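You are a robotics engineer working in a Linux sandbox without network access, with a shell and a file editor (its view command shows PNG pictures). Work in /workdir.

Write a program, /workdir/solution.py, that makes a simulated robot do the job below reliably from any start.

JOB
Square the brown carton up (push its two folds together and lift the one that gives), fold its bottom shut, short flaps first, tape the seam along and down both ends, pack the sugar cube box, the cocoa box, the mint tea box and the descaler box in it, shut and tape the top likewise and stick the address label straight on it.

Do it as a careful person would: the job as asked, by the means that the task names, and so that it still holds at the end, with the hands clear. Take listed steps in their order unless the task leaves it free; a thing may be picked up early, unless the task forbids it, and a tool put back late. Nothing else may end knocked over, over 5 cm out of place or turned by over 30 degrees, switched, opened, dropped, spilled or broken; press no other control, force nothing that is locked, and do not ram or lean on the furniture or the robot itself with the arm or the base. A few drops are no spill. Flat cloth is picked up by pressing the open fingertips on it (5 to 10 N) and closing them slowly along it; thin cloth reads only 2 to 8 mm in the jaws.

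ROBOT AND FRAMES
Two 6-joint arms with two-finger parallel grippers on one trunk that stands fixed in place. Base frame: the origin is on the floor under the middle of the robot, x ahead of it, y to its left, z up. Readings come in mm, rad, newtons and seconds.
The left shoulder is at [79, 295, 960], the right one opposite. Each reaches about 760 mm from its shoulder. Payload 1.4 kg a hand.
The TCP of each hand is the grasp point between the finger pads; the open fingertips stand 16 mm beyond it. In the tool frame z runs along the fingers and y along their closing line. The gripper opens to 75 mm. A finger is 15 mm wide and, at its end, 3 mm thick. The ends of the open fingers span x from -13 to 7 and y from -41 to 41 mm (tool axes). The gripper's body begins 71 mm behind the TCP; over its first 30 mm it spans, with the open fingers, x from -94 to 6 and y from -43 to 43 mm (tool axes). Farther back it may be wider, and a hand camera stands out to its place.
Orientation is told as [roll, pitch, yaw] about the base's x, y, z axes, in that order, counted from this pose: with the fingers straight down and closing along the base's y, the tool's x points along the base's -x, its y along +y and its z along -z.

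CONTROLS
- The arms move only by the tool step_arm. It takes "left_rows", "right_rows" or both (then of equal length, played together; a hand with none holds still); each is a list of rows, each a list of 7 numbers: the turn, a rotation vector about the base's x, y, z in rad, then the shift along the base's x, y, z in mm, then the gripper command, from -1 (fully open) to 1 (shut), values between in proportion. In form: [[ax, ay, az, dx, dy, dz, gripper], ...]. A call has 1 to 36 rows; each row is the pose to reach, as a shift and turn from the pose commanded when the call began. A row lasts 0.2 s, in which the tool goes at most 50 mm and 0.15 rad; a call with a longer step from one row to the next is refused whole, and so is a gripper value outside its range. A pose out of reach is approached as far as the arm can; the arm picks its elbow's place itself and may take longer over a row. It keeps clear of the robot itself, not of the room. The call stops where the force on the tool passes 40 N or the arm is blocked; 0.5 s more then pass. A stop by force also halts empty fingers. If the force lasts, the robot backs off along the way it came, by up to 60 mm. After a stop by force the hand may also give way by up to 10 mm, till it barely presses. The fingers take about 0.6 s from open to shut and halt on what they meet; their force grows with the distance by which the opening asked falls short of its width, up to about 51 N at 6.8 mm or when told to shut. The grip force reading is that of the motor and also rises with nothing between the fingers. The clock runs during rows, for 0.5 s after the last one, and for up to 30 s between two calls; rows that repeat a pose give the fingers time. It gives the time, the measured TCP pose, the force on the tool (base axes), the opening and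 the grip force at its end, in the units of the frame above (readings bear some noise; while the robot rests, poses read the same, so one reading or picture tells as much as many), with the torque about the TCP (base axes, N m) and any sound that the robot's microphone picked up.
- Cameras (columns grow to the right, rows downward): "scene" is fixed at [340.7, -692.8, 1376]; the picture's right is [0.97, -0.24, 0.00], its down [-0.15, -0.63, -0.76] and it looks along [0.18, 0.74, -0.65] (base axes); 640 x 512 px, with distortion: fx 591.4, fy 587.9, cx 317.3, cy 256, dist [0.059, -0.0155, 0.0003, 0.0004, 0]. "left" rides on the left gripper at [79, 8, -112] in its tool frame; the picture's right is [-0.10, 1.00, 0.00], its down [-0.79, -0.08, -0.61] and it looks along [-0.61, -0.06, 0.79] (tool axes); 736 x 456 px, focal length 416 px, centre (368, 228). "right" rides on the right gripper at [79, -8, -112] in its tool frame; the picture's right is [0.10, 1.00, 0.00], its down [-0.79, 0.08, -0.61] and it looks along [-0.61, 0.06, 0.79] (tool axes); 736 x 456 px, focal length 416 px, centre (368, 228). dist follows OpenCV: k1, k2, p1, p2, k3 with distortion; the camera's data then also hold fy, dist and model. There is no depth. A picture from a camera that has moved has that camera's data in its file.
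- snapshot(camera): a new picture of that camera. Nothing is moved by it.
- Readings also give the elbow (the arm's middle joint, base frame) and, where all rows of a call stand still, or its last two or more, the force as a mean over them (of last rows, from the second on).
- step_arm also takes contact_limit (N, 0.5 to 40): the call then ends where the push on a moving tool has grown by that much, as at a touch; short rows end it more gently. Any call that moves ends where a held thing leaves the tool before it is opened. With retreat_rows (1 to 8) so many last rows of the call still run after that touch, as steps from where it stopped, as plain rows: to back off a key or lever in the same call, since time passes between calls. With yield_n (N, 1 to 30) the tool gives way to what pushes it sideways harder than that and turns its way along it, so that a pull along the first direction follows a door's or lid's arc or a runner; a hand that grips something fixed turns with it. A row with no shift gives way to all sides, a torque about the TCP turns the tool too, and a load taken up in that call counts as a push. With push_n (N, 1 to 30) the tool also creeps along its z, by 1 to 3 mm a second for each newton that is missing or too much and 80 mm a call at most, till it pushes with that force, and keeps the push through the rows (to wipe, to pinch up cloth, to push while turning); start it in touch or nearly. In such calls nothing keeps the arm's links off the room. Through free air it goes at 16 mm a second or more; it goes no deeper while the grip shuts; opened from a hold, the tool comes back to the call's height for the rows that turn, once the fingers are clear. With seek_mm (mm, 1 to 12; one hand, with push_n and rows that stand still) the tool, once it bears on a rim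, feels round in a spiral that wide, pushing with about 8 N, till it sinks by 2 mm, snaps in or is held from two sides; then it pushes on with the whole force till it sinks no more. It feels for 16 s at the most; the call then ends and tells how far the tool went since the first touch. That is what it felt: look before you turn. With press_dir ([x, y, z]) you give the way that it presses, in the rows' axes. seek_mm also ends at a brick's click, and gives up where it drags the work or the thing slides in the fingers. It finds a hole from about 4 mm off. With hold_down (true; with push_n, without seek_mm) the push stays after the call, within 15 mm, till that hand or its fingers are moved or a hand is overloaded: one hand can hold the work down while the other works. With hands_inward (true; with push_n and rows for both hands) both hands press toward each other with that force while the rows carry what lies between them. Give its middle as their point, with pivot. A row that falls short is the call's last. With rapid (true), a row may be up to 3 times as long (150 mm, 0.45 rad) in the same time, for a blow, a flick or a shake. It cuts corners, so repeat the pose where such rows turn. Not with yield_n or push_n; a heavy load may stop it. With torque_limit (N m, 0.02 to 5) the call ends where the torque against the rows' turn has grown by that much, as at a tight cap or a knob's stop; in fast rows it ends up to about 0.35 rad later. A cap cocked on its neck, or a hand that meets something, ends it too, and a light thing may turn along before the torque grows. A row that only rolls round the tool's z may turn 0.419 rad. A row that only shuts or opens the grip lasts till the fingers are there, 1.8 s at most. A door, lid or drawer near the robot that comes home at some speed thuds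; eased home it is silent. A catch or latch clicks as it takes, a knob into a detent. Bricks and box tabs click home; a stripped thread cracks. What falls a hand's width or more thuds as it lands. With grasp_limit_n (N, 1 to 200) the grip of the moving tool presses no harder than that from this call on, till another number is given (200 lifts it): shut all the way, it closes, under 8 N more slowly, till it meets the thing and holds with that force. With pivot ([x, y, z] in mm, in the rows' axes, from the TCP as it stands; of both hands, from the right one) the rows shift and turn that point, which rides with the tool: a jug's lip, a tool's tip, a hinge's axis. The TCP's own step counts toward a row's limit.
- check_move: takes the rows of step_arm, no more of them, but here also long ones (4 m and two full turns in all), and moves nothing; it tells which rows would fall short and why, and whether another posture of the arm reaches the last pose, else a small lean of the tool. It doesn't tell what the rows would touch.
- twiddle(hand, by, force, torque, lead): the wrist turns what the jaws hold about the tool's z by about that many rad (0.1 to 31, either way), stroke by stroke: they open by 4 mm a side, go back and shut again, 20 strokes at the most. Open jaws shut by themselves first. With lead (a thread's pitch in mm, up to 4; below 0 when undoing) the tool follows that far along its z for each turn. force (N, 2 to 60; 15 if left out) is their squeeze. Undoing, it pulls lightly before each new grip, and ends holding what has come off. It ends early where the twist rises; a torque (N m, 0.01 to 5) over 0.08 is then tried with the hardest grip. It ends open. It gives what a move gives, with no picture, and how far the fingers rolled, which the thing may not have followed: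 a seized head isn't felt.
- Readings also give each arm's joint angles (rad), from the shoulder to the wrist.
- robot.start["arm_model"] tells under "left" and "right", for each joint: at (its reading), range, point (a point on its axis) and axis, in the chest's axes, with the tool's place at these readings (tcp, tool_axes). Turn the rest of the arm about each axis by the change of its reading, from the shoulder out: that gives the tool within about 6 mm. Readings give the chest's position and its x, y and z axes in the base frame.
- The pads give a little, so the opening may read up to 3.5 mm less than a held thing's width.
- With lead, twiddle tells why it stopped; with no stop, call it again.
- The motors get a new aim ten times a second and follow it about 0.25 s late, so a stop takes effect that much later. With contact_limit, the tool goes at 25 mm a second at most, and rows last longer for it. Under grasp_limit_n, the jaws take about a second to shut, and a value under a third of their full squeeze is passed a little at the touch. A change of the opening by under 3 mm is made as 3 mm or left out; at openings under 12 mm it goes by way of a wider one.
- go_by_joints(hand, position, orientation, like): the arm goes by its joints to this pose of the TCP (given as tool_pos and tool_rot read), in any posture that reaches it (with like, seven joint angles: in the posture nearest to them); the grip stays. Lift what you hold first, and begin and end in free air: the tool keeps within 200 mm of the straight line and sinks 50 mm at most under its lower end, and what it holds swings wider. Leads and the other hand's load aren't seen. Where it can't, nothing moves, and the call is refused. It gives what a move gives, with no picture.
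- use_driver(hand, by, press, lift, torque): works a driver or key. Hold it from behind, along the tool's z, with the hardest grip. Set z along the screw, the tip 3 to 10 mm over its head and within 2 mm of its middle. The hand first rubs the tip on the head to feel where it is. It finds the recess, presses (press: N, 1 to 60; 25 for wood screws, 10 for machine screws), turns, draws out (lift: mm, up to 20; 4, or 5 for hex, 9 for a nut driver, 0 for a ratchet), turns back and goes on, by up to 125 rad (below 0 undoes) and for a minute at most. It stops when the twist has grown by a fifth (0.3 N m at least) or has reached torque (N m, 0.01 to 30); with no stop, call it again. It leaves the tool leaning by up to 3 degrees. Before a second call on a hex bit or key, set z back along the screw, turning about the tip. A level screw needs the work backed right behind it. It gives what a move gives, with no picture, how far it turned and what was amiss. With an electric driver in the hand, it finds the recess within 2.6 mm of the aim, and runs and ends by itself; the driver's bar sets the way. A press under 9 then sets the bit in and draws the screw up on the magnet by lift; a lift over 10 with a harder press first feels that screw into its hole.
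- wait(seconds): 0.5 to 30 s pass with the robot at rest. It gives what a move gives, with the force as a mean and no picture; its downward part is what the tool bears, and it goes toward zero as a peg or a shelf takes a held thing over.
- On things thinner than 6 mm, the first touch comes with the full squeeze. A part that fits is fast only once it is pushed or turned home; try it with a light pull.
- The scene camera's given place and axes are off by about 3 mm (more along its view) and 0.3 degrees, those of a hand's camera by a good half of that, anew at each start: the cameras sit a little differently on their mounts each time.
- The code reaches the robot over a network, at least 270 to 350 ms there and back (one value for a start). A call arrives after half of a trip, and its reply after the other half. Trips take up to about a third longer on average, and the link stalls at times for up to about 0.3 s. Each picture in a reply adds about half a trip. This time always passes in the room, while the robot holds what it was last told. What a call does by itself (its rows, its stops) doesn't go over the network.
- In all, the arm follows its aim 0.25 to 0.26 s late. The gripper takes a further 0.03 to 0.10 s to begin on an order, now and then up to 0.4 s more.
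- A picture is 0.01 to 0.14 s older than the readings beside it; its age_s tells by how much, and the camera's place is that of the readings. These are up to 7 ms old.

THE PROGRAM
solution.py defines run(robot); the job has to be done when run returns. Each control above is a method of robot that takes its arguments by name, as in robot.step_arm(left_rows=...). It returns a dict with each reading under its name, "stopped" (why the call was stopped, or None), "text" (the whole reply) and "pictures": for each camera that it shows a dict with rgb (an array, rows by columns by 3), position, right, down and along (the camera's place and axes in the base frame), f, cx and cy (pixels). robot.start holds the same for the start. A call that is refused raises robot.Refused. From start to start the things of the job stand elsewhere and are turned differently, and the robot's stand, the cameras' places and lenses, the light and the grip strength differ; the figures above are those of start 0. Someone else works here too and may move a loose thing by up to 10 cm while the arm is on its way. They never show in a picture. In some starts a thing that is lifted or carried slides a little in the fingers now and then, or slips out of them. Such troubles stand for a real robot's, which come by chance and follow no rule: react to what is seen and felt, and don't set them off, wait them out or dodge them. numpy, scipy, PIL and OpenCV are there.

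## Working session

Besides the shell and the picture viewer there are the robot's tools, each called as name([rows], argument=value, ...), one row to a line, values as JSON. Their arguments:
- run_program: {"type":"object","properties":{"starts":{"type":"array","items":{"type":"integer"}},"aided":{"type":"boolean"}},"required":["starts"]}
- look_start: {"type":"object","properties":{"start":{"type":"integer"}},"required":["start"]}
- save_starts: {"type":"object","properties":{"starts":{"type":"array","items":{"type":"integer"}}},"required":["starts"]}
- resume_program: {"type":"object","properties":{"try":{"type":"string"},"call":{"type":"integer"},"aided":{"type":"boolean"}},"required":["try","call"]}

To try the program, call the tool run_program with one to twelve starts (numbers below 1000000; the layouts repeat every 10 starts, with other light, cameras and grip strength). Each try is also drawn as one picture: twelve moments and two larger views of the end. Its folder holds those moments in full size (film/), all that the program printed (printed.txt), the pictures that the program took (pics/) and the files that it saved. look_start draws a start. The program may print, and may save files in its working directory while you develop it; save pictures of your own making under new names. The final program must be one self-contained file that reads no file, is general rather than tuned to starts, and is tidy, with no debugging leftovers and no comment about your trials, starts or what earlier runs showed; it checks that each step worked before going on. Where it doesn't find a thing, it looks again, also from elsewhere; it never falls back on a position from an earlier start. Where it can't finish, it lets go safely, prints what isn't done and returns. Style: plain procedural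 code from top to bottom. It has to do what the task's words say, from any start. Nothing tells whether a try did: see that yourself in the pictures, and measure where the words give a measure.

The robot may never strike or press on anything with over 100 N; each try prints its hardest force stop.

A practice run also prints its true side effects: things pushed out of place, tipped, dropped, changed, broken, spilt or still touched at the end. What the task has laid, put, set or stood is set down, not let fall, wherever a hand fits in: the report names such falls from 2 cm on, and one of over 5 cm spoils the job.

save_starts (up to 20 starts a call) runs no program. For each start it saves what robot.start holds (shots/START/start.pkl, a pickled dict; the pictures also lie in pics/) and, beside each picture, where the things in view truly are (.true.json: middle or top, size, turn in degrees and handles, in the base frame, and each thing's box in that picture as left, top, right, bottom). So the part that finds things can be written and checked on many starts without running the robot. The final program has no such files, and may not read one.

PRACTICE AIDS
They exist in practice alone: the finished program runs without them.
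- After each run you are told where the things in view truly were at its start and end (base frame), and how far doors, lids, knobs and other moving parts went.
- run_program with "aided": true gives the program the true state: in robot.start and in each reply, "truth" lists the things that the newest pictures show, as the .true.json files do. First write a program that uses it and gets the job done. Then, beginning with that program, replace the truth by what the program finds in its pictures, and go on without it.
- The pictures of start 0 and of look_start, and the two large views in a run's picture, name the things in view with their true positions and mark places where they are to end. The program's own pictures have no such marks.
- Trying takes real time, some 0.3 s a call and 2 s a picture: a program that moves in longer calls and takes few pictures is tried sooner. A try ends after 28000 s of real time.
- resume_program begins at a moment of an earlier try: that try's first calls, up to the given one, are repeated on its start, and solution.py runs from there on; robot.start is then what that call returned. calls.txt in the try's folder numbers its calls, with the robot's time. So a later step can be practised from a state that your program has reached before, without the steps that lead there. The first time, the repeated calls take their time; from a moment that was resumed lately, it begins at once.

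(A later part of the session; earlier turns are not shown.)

```bash
cd /workdir && sed -n 1,270p steps.py
```

```text
#### Choosing places and postures
def best(options,ratings):
    """The first of the options whose ratings all reach 1, or else the one whose worst rating is highest."""
    top,choice=-np.inf,None
    for option in options:
        worst=1.; DEV.k=0
        for rating in ratings(option):
            DEV.k+=1
            if rating<worst: DEV.w=DEV.k
            worst=min(worst,rating)
            if worst<top+0.04: break
        else: top,choice=worst,option; DEV.at=vars(DEV).get('w')
        if top>0.95: break
    log('  best of rated %.2f'%top,'@%s'%DEV.at,ratings.__qualname__)
    return choice
def surroundings(*spared):
    """Points of all the things but the carton."""
    return cloud([part for name in G.things if name not in spared for part in solids(name)],15)
def reachable(h,*poses):
    margin=room(h,*poses); return margin/0.12 if margin>0.02 else margin-9
def fitness(h,w,poses,points):
    """Ratings of how far a hand in these poses is within reach, and how far from the points and the table."""
    for M in poses:
        yield reachable(h,M); yield min(hand_gaps(M,w,points).min(),hand_height(M,w)+4)/12
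def spaced(slabs,points,gap=15): return(slab_gap(points,[s])/gap for s in slabs)
def places(x,y,z,headings):
    """Frames for the carton's middle round a place, the nearest first; the headings of its length are in degrees."""
    grid=product(range(-75,76,15),range(-90,91,15),range(len(headings)))
    for dx,dy,k in sorted(grid,key=lambda at: np.hypot(at[0],at[1])+12*at[2]):
        if x+dx>G.table_front+60: yield pose([x+dx,y+dy,z],Rz(rad(headings[k]-90)))
def ways(stages):
    """Each hand's list of poses, from stages that each give the poses of both."""
    stages=list(stages); return {h:[stage[h] for stage in stages] for h in SIDE}
def expect(*states):
    """Note what may become of the carton in this step."""
    G.outcomes=list(states)
def hold(h,name,grasp,balls):
    """Note that a hand has a thing, with this pose in the thing's frame."""
    G.held[h]=SimpleNamespace(name=name,grasp=grasp,source=G.things.pop(name)); G.load[h]=np.c_[ap(inv(grasp),balls[:,:3]),balls[:,3]]; G.sought=None
def release(h):
    G.held[h]=None; G.load[h]=np.zeros((0,4)); G.weight[h]=(0,None)
def lay(h,place):
    """Set down on the table what a hand holds."""
    name=G.held[h].name; P=place@G.held[h].grasp
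    travel(**{h:shift(P,EZ*45)}); move(12,**{h:shift(P,EZ*20)}); settle(h); move(5,**{h:shift(P,EZ*3)})
    release(h); G.things[name]=place; move(4,hold=2,**{h:P}); grip(h,min(75,width(h)+28),grasp_limit_n=200); move(15,**{h:toward(h,P,EZ*70)})
def review(*states):
    """Get the hands out of the way and see what has become of the carton."""
    before,G.carton=G.carton,states[0]; park(); G.carton=before; see_carton(*states)

#### Squaring the carton up
def pin_pose(C,y,z): return tip(ap(C,[30,y,z]),facing(azimuth(C[:3,1])-0.3,0.85,-PI/2))
def bend_pose(C,skew,lean,force=0.):
    """The right hand on the raised fold or, once that is upright, on the wall under it."""
    low=np.clip((PI/2-skew)/0.3,0,1); along=np.array([np.cos(skew),0,np.sin(skew)]); normal=np.cross(EY,along)
    place=[105,-15,CARD]+(along*150+[6,0,-20])*low+(along*128+normal*6)*(1-low)
    return press('right',tip(ap(C,place),Rz(azimuth(C[:3,1]))@Rx(0.1)@Ry(-lean)@DOWN),C[:3,:3]@normal*-force)
def square_place():
    """Where the carton can be opened, bent over and picked up, as a frame of its front wall."""
    points=surroundings()
    def ratings(M):
        C=M@pose([0,0,0],Rz(-PI/2))
        yield from fitness('left',0,[pin_pose(C,*at) for at in((-165,55),(-135,14),(-112,3))],points); yield reachable('left',press('left',pin_pose(C,-112,3),-EZ*9))
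        yield from fitness('right',0,[shift(bend_pose(C,rad(31),0.4),C[:3,0]*15)],points)
        for skew in(31,90,138): yield from spaced(panels(carton(C,rad(skew),np.zeros(8))),points)
        for h in SIDE: yield from fitness(h,36,[clamp_pose(h,shift(M,EZ*78),0,GRAB[False],20)],points)
    return best(places(495,-35,TABLE,[90,82,98]),ratings)@pose([0,0,0],Rz(-PI/2))
# The edge of the shut fingertips that meets a fold of the flat carton.
LEADING={h:np.array([-3,-3.3*SIDE[h],16]) for h in SIDE}
# The hands slant, so that only that edge touches.
FOLD_TILT={'left':0.5,'right':0.35}
def fold_pose(h,C,u,z,lean,inward=0.,down=0.):
    """A hand with that edge at (u, z) in the frame of the front wall."""
    M=tip(ap(C,[u,0,z]),C[:3,:3]@Rz(PI/2)@Rx(-SIDE[h]*FOLD_TILT[h])@Ry(-lean)@DOWN,LEADING[h])
    return press(h,M,C[:3,0]*inward*SIDE[h]-EZ*down,LEADING[h])
def fold_lean(h,points,*stages):
    """How far a hand best leans its fingers in these poses at a fold, and how well that will do."""
    def ratings(lean):
        for *at,force in stages:
            yield reachable(h,fold_pose(h,*at,lean,force))/1.2; yield (hand_gaps(fold_pose(h,*at,lean),0,points).min()+4)/10
    lean=best(np.arange(0,0.8,0.05),ratings); return lean,min(ratings(lean))
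def take_folds(goal,force,rise,*last):
    """Set the fingertips against both folds of the flat carton, which is to go to a goal where the right hand has these last poses.

    The left hand rests on the table and the right one is raised by rise.
    Returns a function for the poses of both hands on that way, and the height of the right hand's tip.
    """
    points=surroundings(); C=G.carton.frame
    def leans(C,goal):
        yield fold_lean('left',points,(C,-113,90,0),(C,-112,3,0),(C,-105,3,force),(goal,-107,3,12),(goal,-135,60,0))
        yield fold_lean('right',points,(C,263,90,0),(C,262,2,0),(C,254,35,0),(C,255,9,force)); yield fold_lean('right',points,*[(goal,*at) for at in last])
    offset=best([pose(EY*y) for y in(0,-12,12,-24,24,-34,34)],lambda offset: (rating for _,rating in leans(C@offset,goal@offset)))
    C,goal=C@offset,goal@offset; left,early,late=(lean for lean,_ in leans(C,goal))
    def beside(gap,low,high): return {'left':fold_pose('left',C,-105-gap,low,left),'right':fold_pose('right',C,255+gap,high,early)}
    def found(h): return ap(inv(C)@here(h),LEADING[h])[2]
    travel({'left':0,'right':0},**beside(8,90,90)); confirm_carton(); move(15,**beside(8,15,14)); settle('left','right')
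    move(4,hold=1,**beside(7,10*left-15,10*early-10)); low=found('left'); wanted=high=found('right')+rise; log('  table',low,high,left,early)
    def both(gone,u,z,inward,down=0.):
        frame=blend(C,goal,gone); weight=2+inward/5*(gone==0)
        return {'left':fold_pose('left',frame,-105,low,left,inward+2*(gone>0),weight),'right':fold_pose('right',frame,u,z,early+(late-early)*gone,inward,down)}
    move(4,left=fold_pose('left',C,-112,low,left,0,3),right=fold_pose('right',C,262,high,early)); settle('right')
    for _ in range(4):
        move(4,hold=1,**both(0,255,high,3)); off=found('right')-wanted; log('  contact',off)
        if abs(off)<(0.9 if rise>6 else 3): break
        move(4,hold=1,**ways(both(0,u,z,0) for u,z in((255,high),(263,high),(263,high-off)))); high-=off
    move(6,hold=1,**both(0,255,high,6)); check_folds(344); return both,high
def check_folds(least):
    """The distance between the fingertips, which tells whether they still have the folds between them."""
    span=norm(ap(here('left'),TIP)-ap(here('right'),TIP)); log('  folds',span); require(span>least,'the fingers missed the folds'); return span
def leave_folds(goal):
    out=goal[:3,0]*15
    move(15,left=[toward('left',G.aim['left'],d) for d in(EZ*3-out,EZ*100-out*1.6)],right=[toward('right',G.aim['right'],out+EZ*z) for z in(5,90)])
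def skid(M,N):
    """Slide the flat carton between the fingertips."""
    goal=placed(N).frame; both,high=take_folds(goal,6,4,(255,9,6),(268,90,0))
    move(8,0.04,1,**ways(both(t,255,high,4) for t in np.linspace(0.1,1,10))); move(8,**both(1,255,high,0)); leave_folds(goal)
def open_folds():
    """Push the two folds together, lift the one that gives, and take the opening carton to its place."""
    if G.carton.skew>rad(22): return
    goal=square_place(); points=surroundings(); force=19; G.carton=flat(G.carton.frame)
    def pushable(M,clear=True):
        C=placed(M).frame
        for h,u,z in(('left',-105,3),('right',255,9)):
            lean,rating=fold_lean(h,points,(C,u-8*SIDE[h],90,0),(C,u,z,20))
            yield 7-6*flex(h,fold_pose(h,C,u,z,lean),C[:3,0]*20,LEADING[h])[1] if rating>-9 else 0
            if clear: yield rating; yield from spaced(panels(placed(M)),points,8)
    # The arms push hardest across their own length.
    if min(pushable(middle(),False))<0.6: slide(best(places(*middle()[:3,3],[90,82,74]),pushable))
    expect(*[carton(frame,rad(31),np.zeros(8)) for frame in(goal,G.carton.frame)])
    # The carton only gives where the right hand meets the upper of its two layers.
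    both,high=take_folds(goal,force,(8.7,9.7,7.7)[G.tries%3],(115,145,5),(200,150,0))
    def lifted(lift,force): return both(0,255-lift**2/500,high+lift,force,force*lift/360)
    def opened(skew,force,gone,under):
        at=np.array([107+150*np.cos(rad(skew)),1+150*np.sin(rad(skew))-under]); return both(gone,*at,*force*unit(at+[105,0]))
    move(12,hold=1,**lifted(0,force)); span=check_folds(328); move(5,hold=1,**lifted(42,force)); check_folds(322)
    move(10,**ways([opened(25,10,0,4),opened(35,7,0,5)]))
    if check_folds(315)>span+4:
        move(8,**ways(lifted(*at) for at in((42,6),(0,5),(0,0)))); leave_folds(G.carton.frame); raise Trouble('the carton stayed flat')
    for stage in((45,6,.3,6),(55,6,1,7),(70,5,1,10),(84,5,1,14)): move(10,**opened(*stage))
    move(12,**ways(opened(skew,force,1,under) for skew,force,under in((65,2,10),(50,1,8),(38,0,6),(32,0,3)))); leave_folds(goal)
    review(*G.outcomes,G.carton,flat(goal)); require(G.carton.skew>rad(22),'the carton has fallen flat again')
def overbend():
    """Pin the carton by a flap and hold it bent well past square, so that it springs back to square."""
    open_folds(); C,skew=G.carton.frame,G.carton.skew
    if skew>rad(83): return
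    expect(carton(C,PI/2,np.zeros(8))); skews=np.linspace(skew,rad(142 if skew<rad(60) else 148),10)
    lean=best(np.arange(0.1,0.9,0.05),lambda lean: (reachable('right',bend_pose(C,a,lean)) for a in skews))
    first=shift(bend_pose(C,skew,lean),C[:3,0]*15); pins=[pin_pose(C,*at) for at in((-165,55),(-135,14),(-112,8),(-112,3))]
    travel({'left':0,'right':0},left=pins[0],right=shift(first,EZ*60)); confirm_carton()
    move(12,left=pins[1],right=first); settle('left'); move(6,left=pins[2:]); move(12,hold=2,left=press('left',pins[3],-EZ*9))
    way=[bend_pose(C,a,lean,min(4,(a-skew)*5)) for a in skews]
    move(10,hold=1,right=way[:5]); move(10,hold=2,right=way[5:]); wait(20)
    back=[bend_pose(C,a,lean) for a in np.linspace(skews[-1],rad(70),7)]
    move(12,right=back+[shift(back[-1],C[:3,0]*20+EZ*60)]); move(12,left=pins[2::-1])
    review(*G.outcomes,G.carton); require(abs(G.carton.skew-PI/2)<rad(8) or G.carton.skew>PI/2,'the carton is not square')

#### Moving the carton
def shove_point(h): return np.array([0,SIDE[h]*108,8 if middle()[2,3]>TABLE+65 else 28])
def shove_pose(h,M,posture,force=0.,off=0.):
    normal=M[:3,1]*SIDE[h]; R=facing(azimuth(-normal)+posture[0],posture[1])
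    return press(h,touch(ap(M,shove_point(h))+normal*off,normal,R),-normal*force)
def shove_postures(h,M,N):
    """Heading and tilt with which a hand presses on an end wall of the carton, at M and at N. Its fingertips only grip aslant."""
    points=surroundings(); walls=ap(inv(middle()),cloud(panels(G.carton),10)); walls=walls[norm(walls-shove_point(h),axis=1)>30]
    def ratings(A,posture):
        yield (abs(posture[0])-0.5)/0.2
        yield from fitness(h,0,[shove_pose(h,A,posture,off=off) for off in(25,0)],points); yield reachable(h,shove_pose(h,A,posture,7))
        yield hand_gaps(inv(A)@shove_pose(h,A,posture),0,walls).min()/6
    options=[np.array(posture) for posture in product(np.outer([1,-1],np.arange(0.6,1.3,0.1)).ravel()*SIDE[h],np.arange(0.45,1.2,0.12))]
    def liking(posture): return abs(posture[0])/2-posture[1]-np.sign(posture[0])*SIDE[h]
    last=best(sorted(options,key=liking),lambda posture: ratings(N,posture))
    def on_the_way(first): return(rating for t in(0,0.25,0.5,0.75) for rating in ratings(blend(M,N,t),first*(1-t)+last*t))
    return best(sorted(options,key=liking),on_the_way),last
def shove(M,N):
    """Slide the carton between the two hands."""
    ends={h:shove_postures(h,M,N) for h in SIDE}
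    def both(*stages): return {h:[shove_pose(h,blend(M,N,t),ends[h][0]*(1-t)+ends[h][1]*t,*how) for t,*how in stages] for h in SIDE}
    travel({'left':0,'right':0},**{h:way[0] for h,way in both((0,0,25)).items()}); confirm_carton()
    move(12,**both((0,0,8))); settle('left','right'); move(5,hold=1,**both((0,),(0,7)))
    move(8,hold=1,**both(*[(t,7) for t in np.linspace(0.1,1,10)])); move(8,**both((1,),(1,0,25)))
def drag(M,N):
    """Slide the open carton by its near long flap."""
    def at(A,R,back=0.): return A@pose([-76.6,0,100],R)@pose([0,0,-back])
    postures=[facing(heading,tilt) for tilt in(0.1,0.3,-0.2,0.5,-0.4) for heading in(PI/2,-PI/2)]
    R=best(postures,lambda R: (reachable('right',at(A,R,back)) for A in(M,N) for back in(0,70)))
    park('left'); travel({'right':50},right=at(M,R,70)); confirm_carton()
    move(12,right=at(M,R,50)); settle('right'); move(10,right=at(M,R)); settle('right'); pinch_card('right')
    pull=unit(N[:3,3]-M[:3,3]+1e-6)*(3.2-0.65*len(set(BOXES)&set(G.things)))
    move(6,0.04,1,right=[press('right',at(blend(M,N,t),R),pull) for t in np.linspace(0.1,1,10)]); move(6,hold=1,right=at(N,R))
    grip('right',30); move(12,right=at(N,R,70))
def slide(N):
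    """Slide the carton to a place."""
    for within in(1,1.3,1.6):
        M=middle(); N=shift(N,EZ*(M[2,3]-N[2,3]))
        if alike(M,N,12*within,0.09*within): return
        expect(placed(blend(M,N,0.5)),placed(N))
        if G.carton.skew<rad(22): log('  skid',M[:2,3],N[:2,3],np.degrees([azimuth(M[:3,1]),azimuth(N[:3,1])])); skid(M,N)
        elif M[2,3]<TABLE+65 and abs(G.carton.flaps[upper_flaps(G.carton)[0]])<0.25: drag(M,N)
        else: shove(M,N)
        review(placed(N))
    require(alike(middle(),N,25,0.17),'the carton does not slide to its place')
def station(options,ratings):
    """Slide the carton to the best of these places, unless it will do where it is."""
    present=min(ratings(middle()))
    if present>0.7: return
    place=best(options,ratings)
    if min(ratings(place))>present+0.15: slide(place)
# Where the hands clamp the end walls: to turn the carton on to its flaps, and to lay it down again.
GRAB={False:(-22,46),True:(-62,15)}
def clamp_pose(h,M,turned,grab,out=0.,force=0.):
    """An open hand flat on an end wall of the carton, which has been turned over by so much."""
    s=SIDE[h]; angle=rad(100); lean=np.arcsin(min(np.sin(rad(24)),0.215/-np.cos(angle+turned)))
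    R=M[:3,:3]@Ry(angle-PI)@Rx(-s*(PI/2-lean))@Rz(s*PI/2)@DOWN
    return press(h,tip(ap(M,[grab[0],s*(108+out),grab[1]]),R,NAIL),-M[:3,1]*s*force)
def tumble_way(M,N):
    """The carton's frames and turns as it is lifted at M, turned a quarter away from the robot, and set down at N."""
    way=[]
    for t in np.linspace(0,1,21):
        A=blend(M,N@pose([0,0,0],Ry(PI/2)),t); A[2,3]=TABLE+24+(M[2,3]-TABLE)*np.cos(t*PI/2)+(N[2,3]-TABLE)*np.sin(t*PI/2); way.append((A,t*PI/2))
    return way+[(shift(way[-1][0],-EZ*26),PI/2)]
def tumble(to_lie):
    """Turn the carton over by a quarter between the hands: from lying on to its top flaps, or from there to lying."""
    if lying(G.carton)==to_lie: return
    grab=GRAB[to_lie]; points=surroundings()
    def holdable(M):
        yield from spaced(panels(placed(M)),points,6)
        for h in SIDE: yield from fitness(h,36,[clamp_pose(h,M,0,grab,20),clamp_pose(h,M,0,grab,0,9)],points)
        yield 1-max(0,abs(azimuth(M[:3,0]))-0.4)*3
    station(places(500,-30,middle()[2,3],[90]),holdable); M=middle()
    def ratings(N):
        end=N@pose([0,0,0],Ry(PI/2)); yield from spaced(panels(placed(end)),points)
        for h in SIDE: yield from fitness(h,36,[clamp_pose(h,end,PI/2,grab,14)],points)
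        for h in SIDE: yield from fitness(h,36,(clamp_pose(h,*at,grab,0,9) for at in tumble_way(M,N)[:2:-3]),points)
    way=tumble_way(M,best(places(*((480,-20,828) if to_lie else(435,-20,877)),[90]),ratings)); expect(placed(shift(way[-1][0],EZ*2)))
    def both(way,*how): return {h:[clamp_pose(h,*at,grab,*how) for at in way] for h in SIDE}
    travel({'left':36,'right':36},**{h:clamp_pose(h,M,0,grab,20) for h in SIDE}); confirm_carton()
    move(15,**both([(M,0)],8)); settle('left','right'); move(4,**both([(M,0)])); move(8,hold=2,**both([(M,0)],0,9))
    span=norm(ap(here('left'),NAIL)-ap(here('right'),NAIL)); log('  clamp',span); require(abs(span-216)<22,'the hands do not hold the carton')
    move(10,**both(way[:-1],0,9)); move(4,hold=2,**both(way[-1:],0,9)); move(8,**both(way[-1:])); move(8,**both([way[-1],way[-2]],14))
    review(*G.outcomes,G.carton); require(lying(G.carton)==to_lie,'the carton has not turned over')
def stand_pose(M,N,t,back=0.):
    """The left hand on the upper long flap of the carton, on its way from lying at M to standing at N."""
    A=blend(M,N@pose([0,0,0],Ry(PI/2)),t); A[2,3]=TABLE+53.7*np.sin(t*PI/2)+78.2*np.cos(t*PI/2)
    return A@pose([-114,-20,76.6],facing(-0.58,PI/2,-PI/2))@pose([0,0,-back])
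def stand_fitness(M,N,points):
    yield from fitness('left',36,(stand_pose(M,N,*at) for at in((0,60),(0,),(1,55),(1,),(.25,),(.5,),(.75,))),points)
    yield from spaced([*panels(placed(M)),*panels(placed(N@pose([0,0,0],Ry(PI/2))))],points)
def stand_up():
    """Pull the lying carton up by a flap on to its taped bottom."""
    if not lying(G.carton): return
    points=surroundings(); goal=best(*pack_places(placed(shift(middle(),-EZ*24.5)@pose([0,0,0],Ry(PI/2)))))
    slide(best(places(500,-50,828,[118,124,112]),lambda M: stand_fitness(M,pose([*goal[:2,3],803.7],M[:3,:3]),points))); M=middle()
    halfway=[pose([*place[:2,3],803.7],blend(goal,M,t)[:3,:3]) for place in(goal,*places(440,-50,0,[90])) for t in(0,0.5,1)]
    N=best(halfway[:120],lambda N: stand_fitness(M,N,points)); expect(placed(N@pose([0,0,0],Ry(PI/2))))
    travel({'left':36},left=stand_pose(M,N,0,60)); confirm_carton()
    move(12,left=stand_pose(M,N,0,45)); settle('left'); move(10,left=stand_pose(M,N,0)); settle('left'); pinch_card('left')
    move(10,0.06,1,left=[press('left',stand_pose(M,N,t),EZ*0.6*(1-t)) for t in np.linspace(0,1,13)])
    move(5,hold=1,left=press('left',G.aim['left'],-EZ*0.5)); grip('left',24); move(12,left=stand_pose(M,N,1,55))
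    review(*G.outcomes,G.carton); require(not lying(G.carton),'the carton has not stood up')
def pinch_card(h):
    grip(h,0); require(1<width(h)<6,'the fingers did not get the flap')

#### Folding the flaps
def short_flap_pose(h,M,R,angle,force=0.,off=0.,radius=60,face=1):
    """A shut hand on the outer (face 1) or inner (-1) face of an upper short flap that stands at this angle."""
    s=SIDE[h]; along=np.array([0,-s*np.sin(angle),np.cos(angle)]); normal=M[:3,:3]@[0,s*np.cos(angle),np.sin(angle)]*face
    return press(h,touch(ap(M,[0,s*106.6,47]+along*radius)+normal*(1.6+off),normal,M[:3,:3]@R),-normal*force)
def splay_pose(h,M,lean,out,force=0.,off=0.,radius=64):
    R=facing(-PI/2,lean) if h=='left' else Rx(np.interp(out,[0,1,2],[-0.12,0,0.3]))@facing(0,lean)
```

```bash
cd /workdir && sed -n 271,530p steps.py
```

```text
    return short_flap_pose(h,M,R,-out,force,off,radius,-1)
# How far each short flap is bent outward; it springs back to six tenths of that.
SPLAY={'left':rad(120),'right':rad(88)}
def splay_fitness(h,M,lean,points): return fitness(h,0,(splay_pose(h,M,lean,*at) for at in((0,0,16,100),(0.5,3),(1.2,4),(SPLAY[h],4.5))),points)
def splay():
    """Bend the short top flaps outward, out of the way of the hand that packs."""
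    flaps=upper_flaps(G.carton)[2:]; rest=-0.6*np.array(list(SPLAY.values()))
    if all(G.carton.flaps[flaps]<rest+0.3): return
    station(*pack_places(G.carton)); M=middle(); points=surroundings()
    lean={h:best(np.arange(0.25,0.9,0.05),lambda lean: splay_fitness(h,M,lean,points)) for h in SIDE}
    start=dict(zip(SIDE,np.clip(-G.carton.flaps[flaps],0,1))); expect(folded(flaps,rest))
    def both(*stages): return {h:[splay_pose(h,M,lean[h],max(start[h],part*SPLAY[h]),*how) for part,*how in stages] for h in SIDE}
    travel({'left':0,'right':0},**{h:way[0] for h,way in both((0,0,16,100)).items()}); confirm_carton(); settle('left','right')
    move(10,**both((0,0,14),(0,0,4))); outs={h:np.clip(rad(range(0,121,10)),start[h],SPLAY[h]) for h in SIDE}
    move(10,hold=1,**{h:[splay_pose(h,M,lean[h],out,np.interp(out,[0,0.5,2.1],[0,3.2,4.8])) for out in outs[h]] for h in SIDE}); wait(5)
    move(10,**both((0.83,2.8),(0.71,1.2),(0.58,),(0.5,0,25))); move(15,**{h:toward(h,G.aim[h],EZ*50) for h in SIDE})
    review(*G.outcomes); require(all(G.carton.flaps[flaps]<rest+0.35),'a short flap still stands up')
def fold_postures(h,M,keys):
    """Heading and tilt of a hand at each of these angles of its short flap, clear of the long flaps."""
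    points=surroundings(); long=cloud(panels(G.carton)[4+upper_flaps(G.carton)[:2]],8); chosen=[]
    options=[np.array(posture) for posture in product(np.arange(0,2.35,0.1),np.arange(0.15,1.1,0.1))]
    for angle in keys[::-1]:
        usual=[1.3,np.interp(angle,[-1.5,0,1.2,2.3,2.65],[0.9,1.05,0.8,0.75,0.3])]; later=chosen[0] if chosen else(angle,np.array(usual))
        def ratings(posture):
            for t in(0,0.5):
                between=posture*(1-t)+later[1]*t if chosen else posture; a=angle*(1-t)+later[0]*t; R=facing(-SIDE[h]*between[0],between[1])
                P=short_flap_pose(h,M,R,a,0,0,102 if a==keys[0] else 60); yield from fitness(h,0,[P],points)
                yield reachable(h,short_flap_pose(h,M,R,a,(max(4.5,2*a+0.3)-keys[0])*(a>=0))); yield hand_gaps(P,0,long).min()/9
        chosen.insert(0,(angle,best(sorted(options,key=lambda posture: norm(posture-usual)+norm(posture-later[1])/2),ratings)))
    log('  postures',h,[p for _,p in chosen])
    return np.array([posture for _,posture in chosen]).T
def fold_short(farthest):
    """Press both short flaps in past level and hold them there, so that they stay down."""
    M=middle(); flaps=upper_flaps(G.carton)[2:]; splayed=dict(zip(SIDE,np.maximum(-G.carton.flaps[flaps],0))); rest=farthest*0.62
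    keys={h:[-splayed[h]-0.33,0,0.7,1.4,farthest] for h in SIDE}; postures={h:fold_postures(h,M,keys[h]) for h in SIDE}; expect(folded(flaps,rest))
    def at(h,angle,*how):
        heading,tilt=(np.interp(angle,keys[h],values) for values in postures[h])
        return short_flap_pose(h,M,facing(-SIDE[h]*heading,tilt),angle,*how)
    travel({'left':0,'right':0},**{h:at(h,keys[h][0],0,0,102) for h in SIDE}); confirm_carton(); settle('left','right')
    move(10,**{h:[at(h,keys[h][0]*(1-t),2*t*splayed[h],0,max(80-66*t,58-3*G.tries)) for t in np.linspace(0,1,7)] for h in SIDE})
    move(10,**{h:[at(h,rad(a),min(4,a/10+3*splayed[h])) for a in range(0,61,10)] for h in SIDE})
    move(10,hold=2,**{h:[at(h,a,0.5+a*2+splayed[h],0,np.interp(a,[1.2,2,2.3,2.6],[60,55,55,60])) for a in np.linspace(rad(70),farthest,9)] for h in SIDE}); wait(30)
    log('  short',[ap(inv(M)@here(h),TIP) for h in SIDE])
    move(10,**{h:[at(h,*stage) for stage in((farthest-0.26,3.5,0,55),(farthest-0.52,2,0,55),(rest,0,0,55),(rest,0,15,50))] for h in SIDE})
    move(12,**{h:toward(h,G.aim[h],EZ*70+M[:3,1]*SIDE[h]*20) for h in SIDE})
    review(*G.outcomes); require(G.carton.flaps[flaps].min()>rad(55),'a short flap has not stayed down')
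def roll_pose(M,side,angle,back=0.,force=0.):
    """The left hand on the end of the far (side 1) or near (-1) long flap."""
    P=M@pose([side*(76.6-52*np.sin(angle)),94,50.5+52*np.cos(angle)],Ry(-side*angle)@facing(-PI/2,rad(72)))
    return press('left',P@pose([0,0,-back]),-EZ*force)
def keep_pose(M,z,force=0.): return press('right',tip(ap(M,[-24,0,z]),M[:3,:3]@facing(0,0.4),NAIL),-EZ*force)
def fold_long(side):
    """Roll a long flap down over the short ones; it springs back to about halfway."""
    flaps=upper_flaps(G.carton); flap=flaps[(side+1)//2]
    if G.carton.flaps[flap]>rad(30): return
    place_for_taping(); M=middle(); start=G.carton.flaps[flap]
    expect(folded(flap,rad(43))); springy=side>0 and G.carton.flaps[flaps[2:]].min()<rad(88)
    travel({'left':40},left=roll_pose(M,side,start,50))
    if springy: travel({'right':75},right=keep_pose(M,90))
    confirm_carton()
    if springy: move(10,right=keep_pose(M,70)); settle('right'); move(6,hold=1,right=[keep_pose(M,48),keep_pose(M,36,2)])
    move(12,left=roll_pose(M,side,start,36)); settle('left'); move(10,left=roll_pose(M,side,start)); settle('left'); pinch_card('left')
    move(8,0.07,2,left=[roll_pose(M,side,a,0,3) for a in np.linspace(start+0.05,rad(78),9)]); wait(3)
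    move(8,0.06,1,left=[roll_pose(M,side,rad(a),0,force) for a,force in((66,1.5),(56,0.7),(47,0))])
    grip('left',16); move(10,left=[roll_pose(M,side,rad(47),42),shift(roll_pose(M,side,rad(47),60),EZ*15)])
    if springy: move(12,right=[keep_pose(M,55),shift(keep_pose(M,140),-M[:3,0]*25)])
    review(*G.outcomes); require(G.carton.flaps[flap]>rad(25),'a long flap has not stayed down')

#### Taping
# The hand's pose in the gun's frame: for taping, and turned about for carrying it.
TAPE_GRASP=pose([-190,32.5,-7],DOWN@Rz(PI))
def carry_grasp(tilt=35): return pose([-190-tilt*0.186,32.5,-7],Ry(-rad(tilt))@DOWN)
def take_gun(grasp):
    inspect('tape gun','right',[-165,45,0],330)
    P=G.things['tape gun']@grasp; travel({'right':50},right=shift(P,EZ*70))
    move(15,right=shift(P,EZ*12)); settle('right'); move(5,right=P); settle('right'); grip('right',0)
    require(17<width('right')<27,'the fingers did not get the handle')
    hold('right','tape gun',grasp,GUN_BALLS); G.weight['right']=(4.5,ap(inv(grasp),[-125,50,0])); move(8,right=shift(P,EZ*40))
def gun_fitness(place,grasps,points): return fitness('right',50,(shift(place@grasp,EZ*z) for grasp in grasps for z in(0,70)),points)
def carry_gun(place):
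    """Take the gun to a place, by a grasp that is within reach at both ends."""
    points=surroundings('tape gun'); grasps=[carry_grasp(tilt) for tilt in(35,20,50,5)]+[TAPE_GRASP]
    def ratings(grasp): return(2*rating for A in(G.things['tape gun'],place) for rating in gun_fitness(A,[grasp],points))
    take_gun(best(grasps,ratings)); lay('right',place)
def turn_gun():
    """Lay the gun so that it can be taken for taping."""
    home=G.homes['tape gun']; points=surroundings('tape gun'); others=np.r_[points,cloud(panels(G.carton))]
    if min(gun_fitness(G.things['tape gun'],[TAPE_GRASP],points))>0.5: return
    options=sorted(product(range(0,-101,-20),[-25],rad(range(20,81,6))),key=lambda x: 60*x[2]-x[0])
    def ratings(place):
        yield from gun_fitness(place,(TAPE_GRASP,carry_grasp()),points); yield from spaced(ap(place,GUN_SOLIDS),others,50)
    carry_gun(best((slid(home,*x,HUB) for x in options),ratings))
def return_gun():
    home=G.homes['tape gun']
    if alike(G.things['tape gun'],home,15,0.1): return
    carry_gun(home); park(); find('tape gun')
    require(alike(G.things['tape gun'],home,25,0.17),'the tape gun is not back in its place')
def gun_pose(M,y,z,lean):
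    """The gun with its roller at (y, z) over the carton's seam and its handle leaning toward the left end."""
    x=-EZ*np.cos(lean)-EY*np.sin(lean); up=EZ*np.sin(lean)-EY*np.cos(lean)
    return M@pose([0,y,z],np.c_[x,up,np.cross(x,up)])
def roller_pose(M,grasp,y,z,lean,force=(0,0)): return press('right',gun_pose(M,y,z,lean)@grasp,M[:3,:3]@np.r_[0,force],inv(grasp)[:3,3])
def straddle_pose(M,y,z,force=0.): return press('left',tip(ap(M,[0,y,z]),M[:3,:3]@facing(-PI/2,0.55),NAIL),-EZ*force)
def aside_pose(M): return tip(ap(M,[140,30,100]),facing(-PI/2,1.1))
def steady_pose(M,z,force=0.): return press('left',tip(ap(M,[45,-25,z]),facing(-1.6,1.28)),-EZ*force)
def steady(M):
    """Bear down on the carton: harder while it is empty, and less hard where the arm counts that as being blocked."""
    for force in np.array([1,0.8,0.6])*(12 if M[2,3]>TABLE+100 else 8):
        try: move(8,hold=1,left=[steady_pose(M,58),steady_pose(M,58,force)]); return
        except Trouble: continue
def gun_gap(P,guns):
    """Least distance from the left arm, with its hand at P, to the gun in any of these poses."""
    if room('left',P)<0: return -99.
    arm=links('left',angles('left',P)); centres=np.concatenate([ap(gun,GUN_BALLS[:,:3]) for gun in guns])
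    return (cdist(arm[:,:3],centres)-arm[:,3:]-np.tile(GUN_BALLS[:,3],len(guns))).min()
GUN_LEAN=rad(57)
def place_for_taping():
    """Bring the carton to where the long flaps can be rolled down and the seam taped."""
    points=surroundings(); others=surroundings('tape gun'); on_flaps=middle()[2,3]>TABLE+100
    def ratings(M):
        yield reachable('right',roller_pose(M,TAPE_GRASP,121,1,GUN_LEAN,(-5,0)))*3
        yield reachable('left',steady_pose(M,58,12)); yield (gun_gap(steady_pose(M,58),[gun_pose(M,y,58,GUN_LEAN) for y in(92,123)])+8)/22
        if on_flaps: yield max(reachable('right',shove_pose('right',M,(-1.2,tilt),7),shove_pose('right',M,(-1.2,tilt),0,25)) for tilt in(0.7,0.9,1.15))
        guns=[gun_pose(M,*at) for at in((-150,16,0),(-119,6,0),(-100,64,0),(92,64,GUN_LEAN),(121,1,GUN_LEAN),(139,1,rad(30)))]
        yield from fitness('right',22,[P@TAPE_GRASP for P in guns]+[keep_pose(M,90)],others)
        yield from fitness('left',40,[steady_pose(M,52),aside_pose(M),straddle_pose(M,45,118),straddle_pose(M,45,52,13)],points)
        yield from fitness('left',40,(roll_pose(M,side,a,back) for side in(1,-1) for a,back in((0,50),(0,0),(rad(78),0),(rad(47),60))),points)
        yield from spaced(panels(placed(M)),points); yield from spaced([part for P in guns for part in ap(P,GUN_SOLIDS)],others,12)
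    station(places(505,-100,middle()[2,3],[140,145,135,150,130]),ratings)
def run_gun():
    """Hold the long flaps down, run the gun up one end, along the seam and down the other end, and cut."""
    M=middle(); grasp=G.held['right'].grasp; axle=ap(inv(grasp),[0,0,0]); push=5; down=8; tail=6
    shut=folded(upper_flaps(G.carton),SHUT); expect(shut)
    def roller(*at): return roller_pose(M,grasp,*at)
    def found(): return ap(inv(M)@here('right'),axle)[1:]
    def round_corner(start,lean):
        """Feel the roller round an edge; start is the angle from upright of the face that it leaves."""
        def normal(a): return np.array([np.sin(a),np.cos(a)])
        place=first=found(); lead=6
        for _ in range(18):
            sunk=(first-place)@normal(start); log('  corner',place,lead)
            if sunk>20: return
            a=start+np.arccos(np.clip(1-(sunk-1)/17,0,1)); onward=normal(a+PI/2)
            move(8,hold=1,right=roller(*(place+lead*onward),lean,0.5*onward-3.5*normal(min(a+0.3*(sunk>3),start+PI/2))))
            lead=lead+4 if(found()-place)@onward<2.5 else 6; place=found()
        raise Trouble('the roller does not go round an edge')
    travel({'left':68},right=roller(-150,tail+10,0),left=straddle_pose(M,45,118)); confirm_carton()
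    move(10,left=straddle_pose(M,45,100)); settle('left')
    for z,force,opening in((88,1,66),(78,4,60),(68,7,52),(60,9,44),(54,11,38),(52,13,34)): move(8,openings={'left':opening},left=straddle_pose(M,45,z,force))
    held=ap(inv(M)@here('left'),NAIL); log('  straddle',held); require(held[2]<60,'the long flaps do not go down')
    see_carton(shut,retreat=False); M=middle()
    move(10,right=roller(-128,tail,0)); settle('right',point=axle); listen()
    move(4,hold=2,right=[roller(-119,tail,0),roller(-119,tail,0,(push,0))]); log('  touch',found())
    move(4,hold=1,right=roller(-119,42,0,(push,0))); round_corner(-PI/2,0); top=found()[1]; sounds=[listen()]
    move(5,hold=1,right=[roller(y,top,0,(0,-down)) for y in(-80,-10)])
    # The tape now holds the flaps. The left hand makes way, and steadies the carton from behind the gun.
    move(10,left=[straddle_pose(M,45,50,4),straddle_pose(M,45,52),straddle_pose(M,60,85)]); travel({'left':0},left=aside_pose(M))
    move(5,0.04,1,right=[roller(95*t-10,top,GUN_LEAN*t,(0,-down)) for t in np.linspace(0.1,1,10)]+[roller(92,top,GUN_LEAN,(0,-push))])
    move(12,left=[steady_pose(M,z) for z in(90,64)]); settle('left'); steady(M)
    sounds.append(listen()); round_corner(0,GUN_LEAN); y,z=found()
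    move(4,hold=1,right=[roller(min(y,121),z,GUN_LEAN,(-push,0)),roller(121,tail-5,GUN_LEAN,(-push,0))]); y,z=found(); sounds.append(listen()); log('  down',y,z,sounds)
    for lean in rad([50,43,36,29,22]):
        move(4,0.04,1,right=roller(y+max(0,rad(42)-lean)*26,z,lean,(-3,0)))
        if 'snap' in listen(): break
    G.taped=all('rip' in sound and 'snap' not in sound for sound in sounds)
    move(6,right=roller(y+18,z,lean)); move(12,left=[steady_pose(M,z) for z in(58,85)]); park('left'); move(12,right=roller(y+25,z+90,rad(30)))
def tape():
    """Tape the seam at the upper end of the carton, and see that the tape lies on it."""
    if not G.taped:
        turn_gun(); place_for_taping(); take_gun(TAPE_GRASP); run_gun(); lay('right',G.held['right'].source)
    review(folded(upper_flaps(G.carton),SHUT)); scene=snap('scene'); whole,G.taped=G.taped,False
    seam=[share(scene,'tape',[ap(middle(),block((-12,y,52),(12,y+15,52.2)))]) for y in range(-97,90,15)]; log('  seam',np.array(seam))
    require(whole,'the tape did not run off in one piece'); require(min(seam)>0.3,'the tape does not cover the seam')

#### Packing
# For each box: its place in the carton, and the tilt of the hand that brings it.
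SLOTS={'sugar cube box':(-31,48,0.06),'cocoa box':(31,48,0.06),'mint tea box':(31,-48,0.41),'descaler box':(-31,-48,0.41)}
def box_grasp(name):
    _,y,tilt=SLOTS[name]; return pose([6*np.sign(y),0,G.sizes[name][2]/2-3],facing(0,tilt))
def stow_pose(M,name,x,y,z,lean=0.):
    """The hand with a box whose lowest edge is at height z over (x, y) of the carton, leaning away from the long wall."""
    size=G.sizes[name]; pitch=max(0,np.interp(z,[-15,15,70],[0,0.2,0.4])-SLOTS[name][2])
    return M@pose([x,y,z+size[2]/2+size[1]/2*abs(np.sin(lean))],Rz(-PI/2)@Rx(lean)@Ry(-pitch))@box_grasp(name)
def stow_way(name):
    x,y,_=SLOTS[name]; lean=0.24*np.sign(x)
    return [(0,110,108),(0,0.6*y,70),(0.9*x,y,15,lean),(x,y,-12,lean),(x,y,-48,lean)]
def pack_places(c):
    """Places for the standing carton c, rated by whether all slots are within reach and its splayed flaps leave the boxes free."""
    points=surroundings(); c=folded(upper_flaps(c)[2:],[-0.6*SPLAY[h] for h in SIDE],c)
    picks=[shift(G.things[name]@box_grasp(name),EZ*z) for name in BOXES if name in G.things for z in(0,50)]
    def ratings(M):
        yield from fitness('left',60,(stow_pose(M,name,*at) for name in BOXES for at in stow_way(name)[::2]),points)
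        walls=panels(placed(M,c)); yield from spaced(walls,points); walls=cloud(walls,20)
        for P in picks: yield hand_gaps(P,75,walls).min()/12
        for h in SIDE: yield max(min(splay_fitness(h,M,lean,points)) for lean in(0.3,0.55,0.8))
    return places(425,-40,803.7,[118,126,134,142,150,156]),ratings
def grasp_fitness(name,P,points): return fitness('left',G.sizes[name][1]+16,(P@pose([0,0,-back]) for back in(0,25,50)),points)
def take_box(name,grasp):
    """Take a box by its long sides and lift it."""
    size=G.sizes[name]; above=pose([0,0,42/grasp[2,2]])
    travel({'left':75},left=G.things[name]@grasp@above); settle('left'); spot(name,'left'); P=G.things[name]@grasp
    move(10,openings={'left':size[1]+18},left=P@pose([0,0,-28])); settle('left'); move(8,left=P); settle('left',within=2.5); grip('left',0,grasp_limit_n=25)
    require(abs(width('left')-size[1])<5,f'the fingers did not get the {name}')
    hold('left',name,grasp,np.array([(u*(size[0]/2-20),v*8,0,26) for u in(-1,0,1) for v in(-1,1)]))
    move(12,left=[shift(P,EZ*8),shift(P@pose([0,0,-42]),EZ*8)])
def free_box(name):
    """Where the hand has no room to take a box as its slot needs it, bring it back to where it first stood."""
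    place=G.things[name]; home=G.homes[name]; others=surroundings(name); points=surroundings(); M=middle()
    if alike(place,home,15,0.2) or min(grasp_fitness(name,place@box_grasp(name),np.r_[others,cloud(panels(G.carton))]))>0.3: return
    ways=sorted(product(np.arange(-0.3,0.8,0.15),(0,PI),range(-30,31,15)),key=lambda way: abs(way[0]-0.15)+way[1]+abs(way[2])/60)
    grasps=[pose([along,0,G.sizes[name][2]/2-3],facing(heading,tilt)) for tilt,heading,along in ways]
    grasp=best(grasps,lambda grasp: (rating for A in(place,home) for rating in grasp_fitness(name,A@grasp,others)))
    def aside(N):
        walls=panels(placed(N)); yield from spaced(walls,points,10)
        yield min(hand_gaps(place@grasp@pose([0,0,-back]),75,cloud(walls,20)).min() for back in(0,50))/15
    station(places(M[0,3]+20,M[1,3]-40,M[2,3],np.degrees(azimuth(M[:3,1]))+np.array([0,12,-12])),aside)
    take_box(name,grasp); lay('left',home)
def pack(name):
    """Set a box down in its slot."""
    if name not in G.things: return
    free_box(name); station(*pack_places(G.carton)); take_box(name,box_grasp(name)); size=G.sizes[name]; M=middle(); way=stow_way(name); x,y,_,lean=way[-1]
    travel(left=stow_pose(M,name,*way[0])); confirm_carton()
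    move(12,left=[stow_pose(M,name,*at) for at in way[1:3]]); settle('left'); move(6,left=[stow_pose(M,name,*at) for at in way[3:]])
    P=G.aim['left']; move(5,hold=1,left=press('left',P,-EZ*1.2)); high=here('left')[2,3]-P[2,3]; log('  stowed',high)
    require(high<12,f'the {name} does not go down into the carton')
    release('left'); grip('left',size[1]+9,grasp_limit_n=200)
    move(12,left=[stow_pose(M,name,*at) for at in((x,y,-15,lean),(0.8*x,y,10,lean),way[1],(0,90,85))])
    log('  in slot',share(snap('left'),BOXES[name][0],[ap(M@pose([x,y,size[2]/2-47],Rz(PI/2)),block(-size/2,size/2))]))

#### The label
LABEL_GRASP=tip([-43,0,0],facing(0,rad(70),-PI/2))
def label_pose(M,height,force=0.):
    """The left hand with the label's free end on the carton's top and its held end this high."""
    y=np.sqrt(100**2-min(height-3,52)**2)-57
    return press('left',M@tip([-37,y,52.1+height],facing(-PI/2,rad(70),-PI/2)),-EZ*force)
def dab_pose(M,x,y,height,force=0.): return press('right',tip(ap(M,[x,y,52.1+height]),M[:3,:3]@facing(0.4,0.6),NAIL),-EZ*force)
def peel_label():
    """Peel the label off its feeder by the end that stands out."""
    inspect('label','left',[0,0,0],240); B=G.things['label']; P=B@LABEL_GRASP
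    travel({'left':26},left=shift(P,-B[:3,0]*45)); settle('left'); move(8,left=P); settle('left'); grip('left',0)
    move(5,hold=1,left=[shift(P,EZ*up-B[:3,0]*back) for back,up in((15,0),(40,3),(70,8),(100,20),(110,60))])
    left=share(snap('scene'),'white',[ap(B,LABEL)]); log('  label left',left); snap('left')
    require(left<0.4,'the label has stayed on its feeder')
    hold('left','label',LABEL_GRASP,np.array([[0,0,0,45.],[40,0,-10,45]])); G.things['feeder']=B
def stick_label():
    """Lay the label along the carton's top and press it on."""
    require(G.held['left'],'the label has been lost'); M=middle()
    travel(left=label_pose(M,100)); confirm_carton()
    move(8,left=label_pose(M,68)); settle('left'); move(4,hold=1,left=[label_pose(M,height) for height in(52,40,25,12,5)])
    settle('left'); move(4,hold=1,left=label_pose(M,4,1))
    travel({'right':30},right=dab_pose(M,-37,-20,35)); move(8,right=dab_pose(M,-37,-20,10)); settle('right')
    move(6,hold=1,right=[dab_pose(M,-37,-20,0,force) for force in(0,6)])
    release('left'); grip('left',8); move(4,hold=1,left=shift(label_pose(M,4),M[:3,1]*45+EZ*4)); move(12,left=shift(label_pose(M,4),M[:3,1]*70+EZ*50)); park('left')
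    for y in(-45,0,20,45):
        move(10,right=[G.aim['right']]+[dab_pose(M,-37,y,10)]); move(6,hold=1,right=[dab_pose(M,-37,y,0,force) for force in(0,6)])
    move(10,right=[dab_pose(M,-37,45,height) for height in(0,40)]); review(G.carton)
    on=share(snap('scene'),'white',[ap(middle()@pose([-37,0,52.1],Rz(PI/2)),LABEL)]); log('  label on',on)
    require(on>0.4,'the label is not on the carton')
```

resume_program(try="110_start44", call=62, aided=true)

```text
start 44: the program ran to its end; ended at 188 s after 29 calls; force stops 0; side effects: none; picture: runs/116_start44/film.png
truly, at the start (base frame, mm): brown carton middle [405.0, -56.0, 752.0], turned -90.0 degrees; sugar cube box middle [310.0, 144.0, 768.0], turned 0.0 degrees; brown carton inside top [360.0, -56.0, 828.0], turned -90.0 degrees; cocoa box middle [310.0, 244.0, 770.0], turned 0.0 degrees; mint tea box middle [435.0, 144.0, 770.0], turned 0.0 degrees; descaler box middle [435.0, 244.0, 765.0], turned 0.0 degrees; address label middle [564.0, 169.0, 825.0], turned -90.0 degrees; brown carton front bottom flap middle [316.0, -56.0, 752.0], turned to 0.0 degrees (shut 90.0, open 0.0); brown carton left bottom flap middle [320.0, -26.0, 758.0], turned to 0.0 degrees (shut 90.0, open 0.0); brown carton back bottom flap middle [316.0, -206.0, 761.0], turned to 0.0 degrees (shut 90.0, open 0.0); brown carton left wall middle [405.0, -26.0, 758.0], turned to 2.0 degrees (shut 90.0, open 0.0); brown carton back wall middle [405.0, -206.0, 761.0], turned to 178.0 degrees (shut 90.0, open 0.0); brown carton right bottom flap middle [320.0, -236.0, 754.0], turned to -0.0 degrees (shut 90.0, open 0.0); brown carton right wall middle [405.0, -236.0, 754.0], turned to 2.0 degrees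 (shut 90.0, open 0.0); brown carton left top flap middle [490.0, -26.0, 758.0], turned to 0.0 degrees (shut 90.0, open 0.0); brown carton front top flap middle [494.0, -56.0, 752.0], turned to 0.0 degrees (shut 90.0, open 0.0)
truly, at the end (base frame, mm): brown carton middle [483.0, -95.0, 752.0], turned -81.0 degrees; sugar cube box middle [310.0, 144.0, 768.0], turned 0.0 degrees; brown carton inside top [439.0, -102.0, 828.0], turned -81.0 degrees; cocoa box middle [310.0, 244.0, 770.0], turned 0.0 degrees; mint tea box middle [435.0, 144.0, 770.0], turned 0.0 degrees; descaler box middle [435.0, 244.0, 765.0], turned 0.0 degrees; address label middle [564.0, 169.0, 825.0], turned -90.0 degrees; teal t-shirt middle [388.0, 492.0, 799.0], its own corners (two of the hem, then the upper outer ends) [[395.0, 400.0, 758.0], [370.0, 503.0, 757.0], [511.0, 412.0, 767.0], [328.0, 425.0, 756.0]], the middle of its top edge [419.0, 601.0, 759.0], 12% lying open; kit crate middle [410.0, 501.0, 792.0], turned 0.0 degrees; red tape gun middle [429.0, -431.0, 779.0], turned 0.0 degrees; brown carton back bottom flap middle [417.0, -245.0, 814.0], turned to 0.0 degrees (shut 90.0, open 0.0); brown carton right bottom flap middle [427.0, -281.0, 781.0], turned to -0.0 degrees (shut 90.0, open 0.0); brown carton back wall middle [505.0, -231.0, 814.0], turned to 156.9 degrees (shut 90.0, open 0.0); brown carton right wall middle [511.0, -268.0, 781.0], turned to 23.1 degrees (shut 90.0, open 0.0)
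truly, parts that move: brown carton front bottom flap turns from 90 (shut) to 0 (open) degrees: 0 at the start, 0 to 0 on the way, 0 at the end; brown carton left bottom flap turns from 90 (shut) to 0 (open) degrees: 0 at the start, 0 to 0 on the way, 0 at the end; brown carton back bottom flap turns from 90 (shut) to 0 (open) degrees: 0 at the start, 0 to 0 on the way, 0 at the end; brown carton left wall turns from 90 (shut) to 0 (open) degrees: 2 at the start, 2 to 74.3 on the way, 23.1 at the end; brown carton back wall turns from 90 (shut) to 0 (open) degrees: 178 at the start, 105.7 to 178 on the way, 156.9 at the end; brown carton right bottom flap turns from 90 (shut) to 0 (open) degrees: -0 at the start, -0 to -0 on the way, -0 at the end; brown carton right wall turns from 90 (shut) to 0 (open) degrees: 2 at the start, 2 to 74.3 on the way, 23.1 at the end; brown carton left top flap turns from 90 (shut) to 0 (open) degrees: 0 at the start, 0 to 0 on the way, 0 at the end
```

resume_program(try="110_start45", call=62, aided=true)

```text
start 45: the program ran to its end; ended at 285 s after 74 calls; force stops 0; side effects: none; picture: runs/117_start45/film.png
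truly, at the start (base frame, mm): brown carton middle [508.0, -119.0, 752.0], turned -74.0 degrees; sugar cube box middle [424.0, 153.0, 768.0], turned 20.0 degrees; brown carton inside top [465.0, -131.0, 828.0], turned -74.0 degrees; cocoa box middle [412.0, 259.0, 770.0], turned -13.0 degrees; mint tea box middle [537.0, 156.0, 770.0], turned -15.0 degrees; descaler box middle [534.0, 264.0, 765.0], turned -2.0 degrees; address label middle [668.0, 182.0, 825.0], turned -69.0 degrees; brown carton left bottom flap middle [418.0, -113.0, 758.0], turned to 0.0 degrees (shut 90.0, open 0.0); brown carton front bottom flap middle [423.0, -143.0, 752.0], turned to 0.0 degrees (shut 90.0, open 0.0); teal t-shirt middle [488.0, 492.0, 799.0], its own corners (two of the hem, then the upper outer ends) [[495.0, 400.0, 758.0], [470.0, 503.0, 757.0], [611.0, 412.0, 767.0], [428.0, 425.0, 756.0]], the middle of its top edge [519.0, 601.0, 759.0], 12% lying open; brown carton left wall middle [500.0, -90.0, 758.0], turned to 2.0 degrees (shut 90.0, open 0.0); kit crate middle [510.0, 501.0, 792.0], turned 0.0 degrees; brown carton back bottom flap middle [464.0, -287.0, 761.0], turned to 0.0 degrees (shut 90.0, open 0.0); brown carton left top flap middle [582.0, -66.0, 758.0], turned to 0.0 degrees (shut 90.0, open 0.0); brown carton front top flap middle [594.0, -94.0, 752.0], turned to 0.0 degrees (shut 90.0, open 0.0); brown carton back wall middle [550.0, -263.0, 761.0], turned to 178.0 degrees (shut 90.0, open 0.0)
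truly, at the end (base frame, mm): brown carton middle [513.0, -91.0, 752.0], turned -92.0 degrees; sugar cube box middle [424.0, 153.0, 768.0], turned 20.0 degrees; brown carton inside top [468.0, -89.0, 828.0], turned -92.0 degrees; cocoa box middle [412.0, 259.0, 770.0], turned -13.0 degrees; mint tea box middle [537.0, 156.0, 770.0], turned -15.0 degrees; descaler box middle [534.0, 264.0, 765.0], turned -2.0 degrees; address label middle [668.0, 182.0, 825.0], turned -69.0 degrees; teal t-shirt middle [488.0, 492.0, 799.0], its own corners (two of the hem, then the upper outer ends) [[495.0, 400.0, 758.0], [470.0, 503.0, 757.0], [611.0, 412.0, 767.0], [428.0, 425.0, 756.0]], the middle of its top edge [519.0, 601.0, 759.0], 12% lying open; red tape gun middle [471.0, -495.0, 779.0], turned 15.0 degrees; kit crate middle [510.0, 501.0, 792.0], turned 0.0 degrees; brown carton right bottom flap middle [421.0, -258.0, 790.0], turned to -0.0 degrees (shut 90.0, open 0.0); brown carton back bottom flap middle [419.0, -216.0, 832.0], turned to 0.0 degrees (shut 90.0, open 0.0); brown carton back wall middle [507.0, -220.0, 832.0], turned to 149.3 degrees (shut 90.0, open 0.0)
truly, parts that move: brown carton left bottom flap turns from 90 (shut) to 0 (open) degrees: 0 at the start, 0 to 0 on the way, 0 at the end; brown carton front bottom flap turns from 90 (shut) to 0 (open) degrees: 0 at the start, 0 to 1.3 on the way, 1.3 at the end; brown carton left wall turns from 90 (shut) to 0 (open) degrees: 2 at the start, 2 to 89.6 on the way, 30.7 at the end; brown carton back bottom flap turns from 90 (shut) to 0 (open) degrees: 0 at the start, 0 to 0 on the way, 0 at the end; brown carton left top flap turns from 90 (shut) to 0 (open) degrees: 0 at the start, 0 to 0 on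 the way, 0 at the end; brown carton front top flap turns from 90 (shut) to 0 (open) degrees: 0 at the start, 0 to 0 on the way, 0 at the end; brown carton back wall turns from 90 (shut) to 0 (open) degrees: 178 at the start, 90.4 to 178 on the way, 149.3 at the end; brown carton right bottom flap turns from 90 (shut) to 0 (open) degrees: -0 at the start, -0 to -0 on the way, -0 at the end
Could not open the carton: the carton stayed flat.
```

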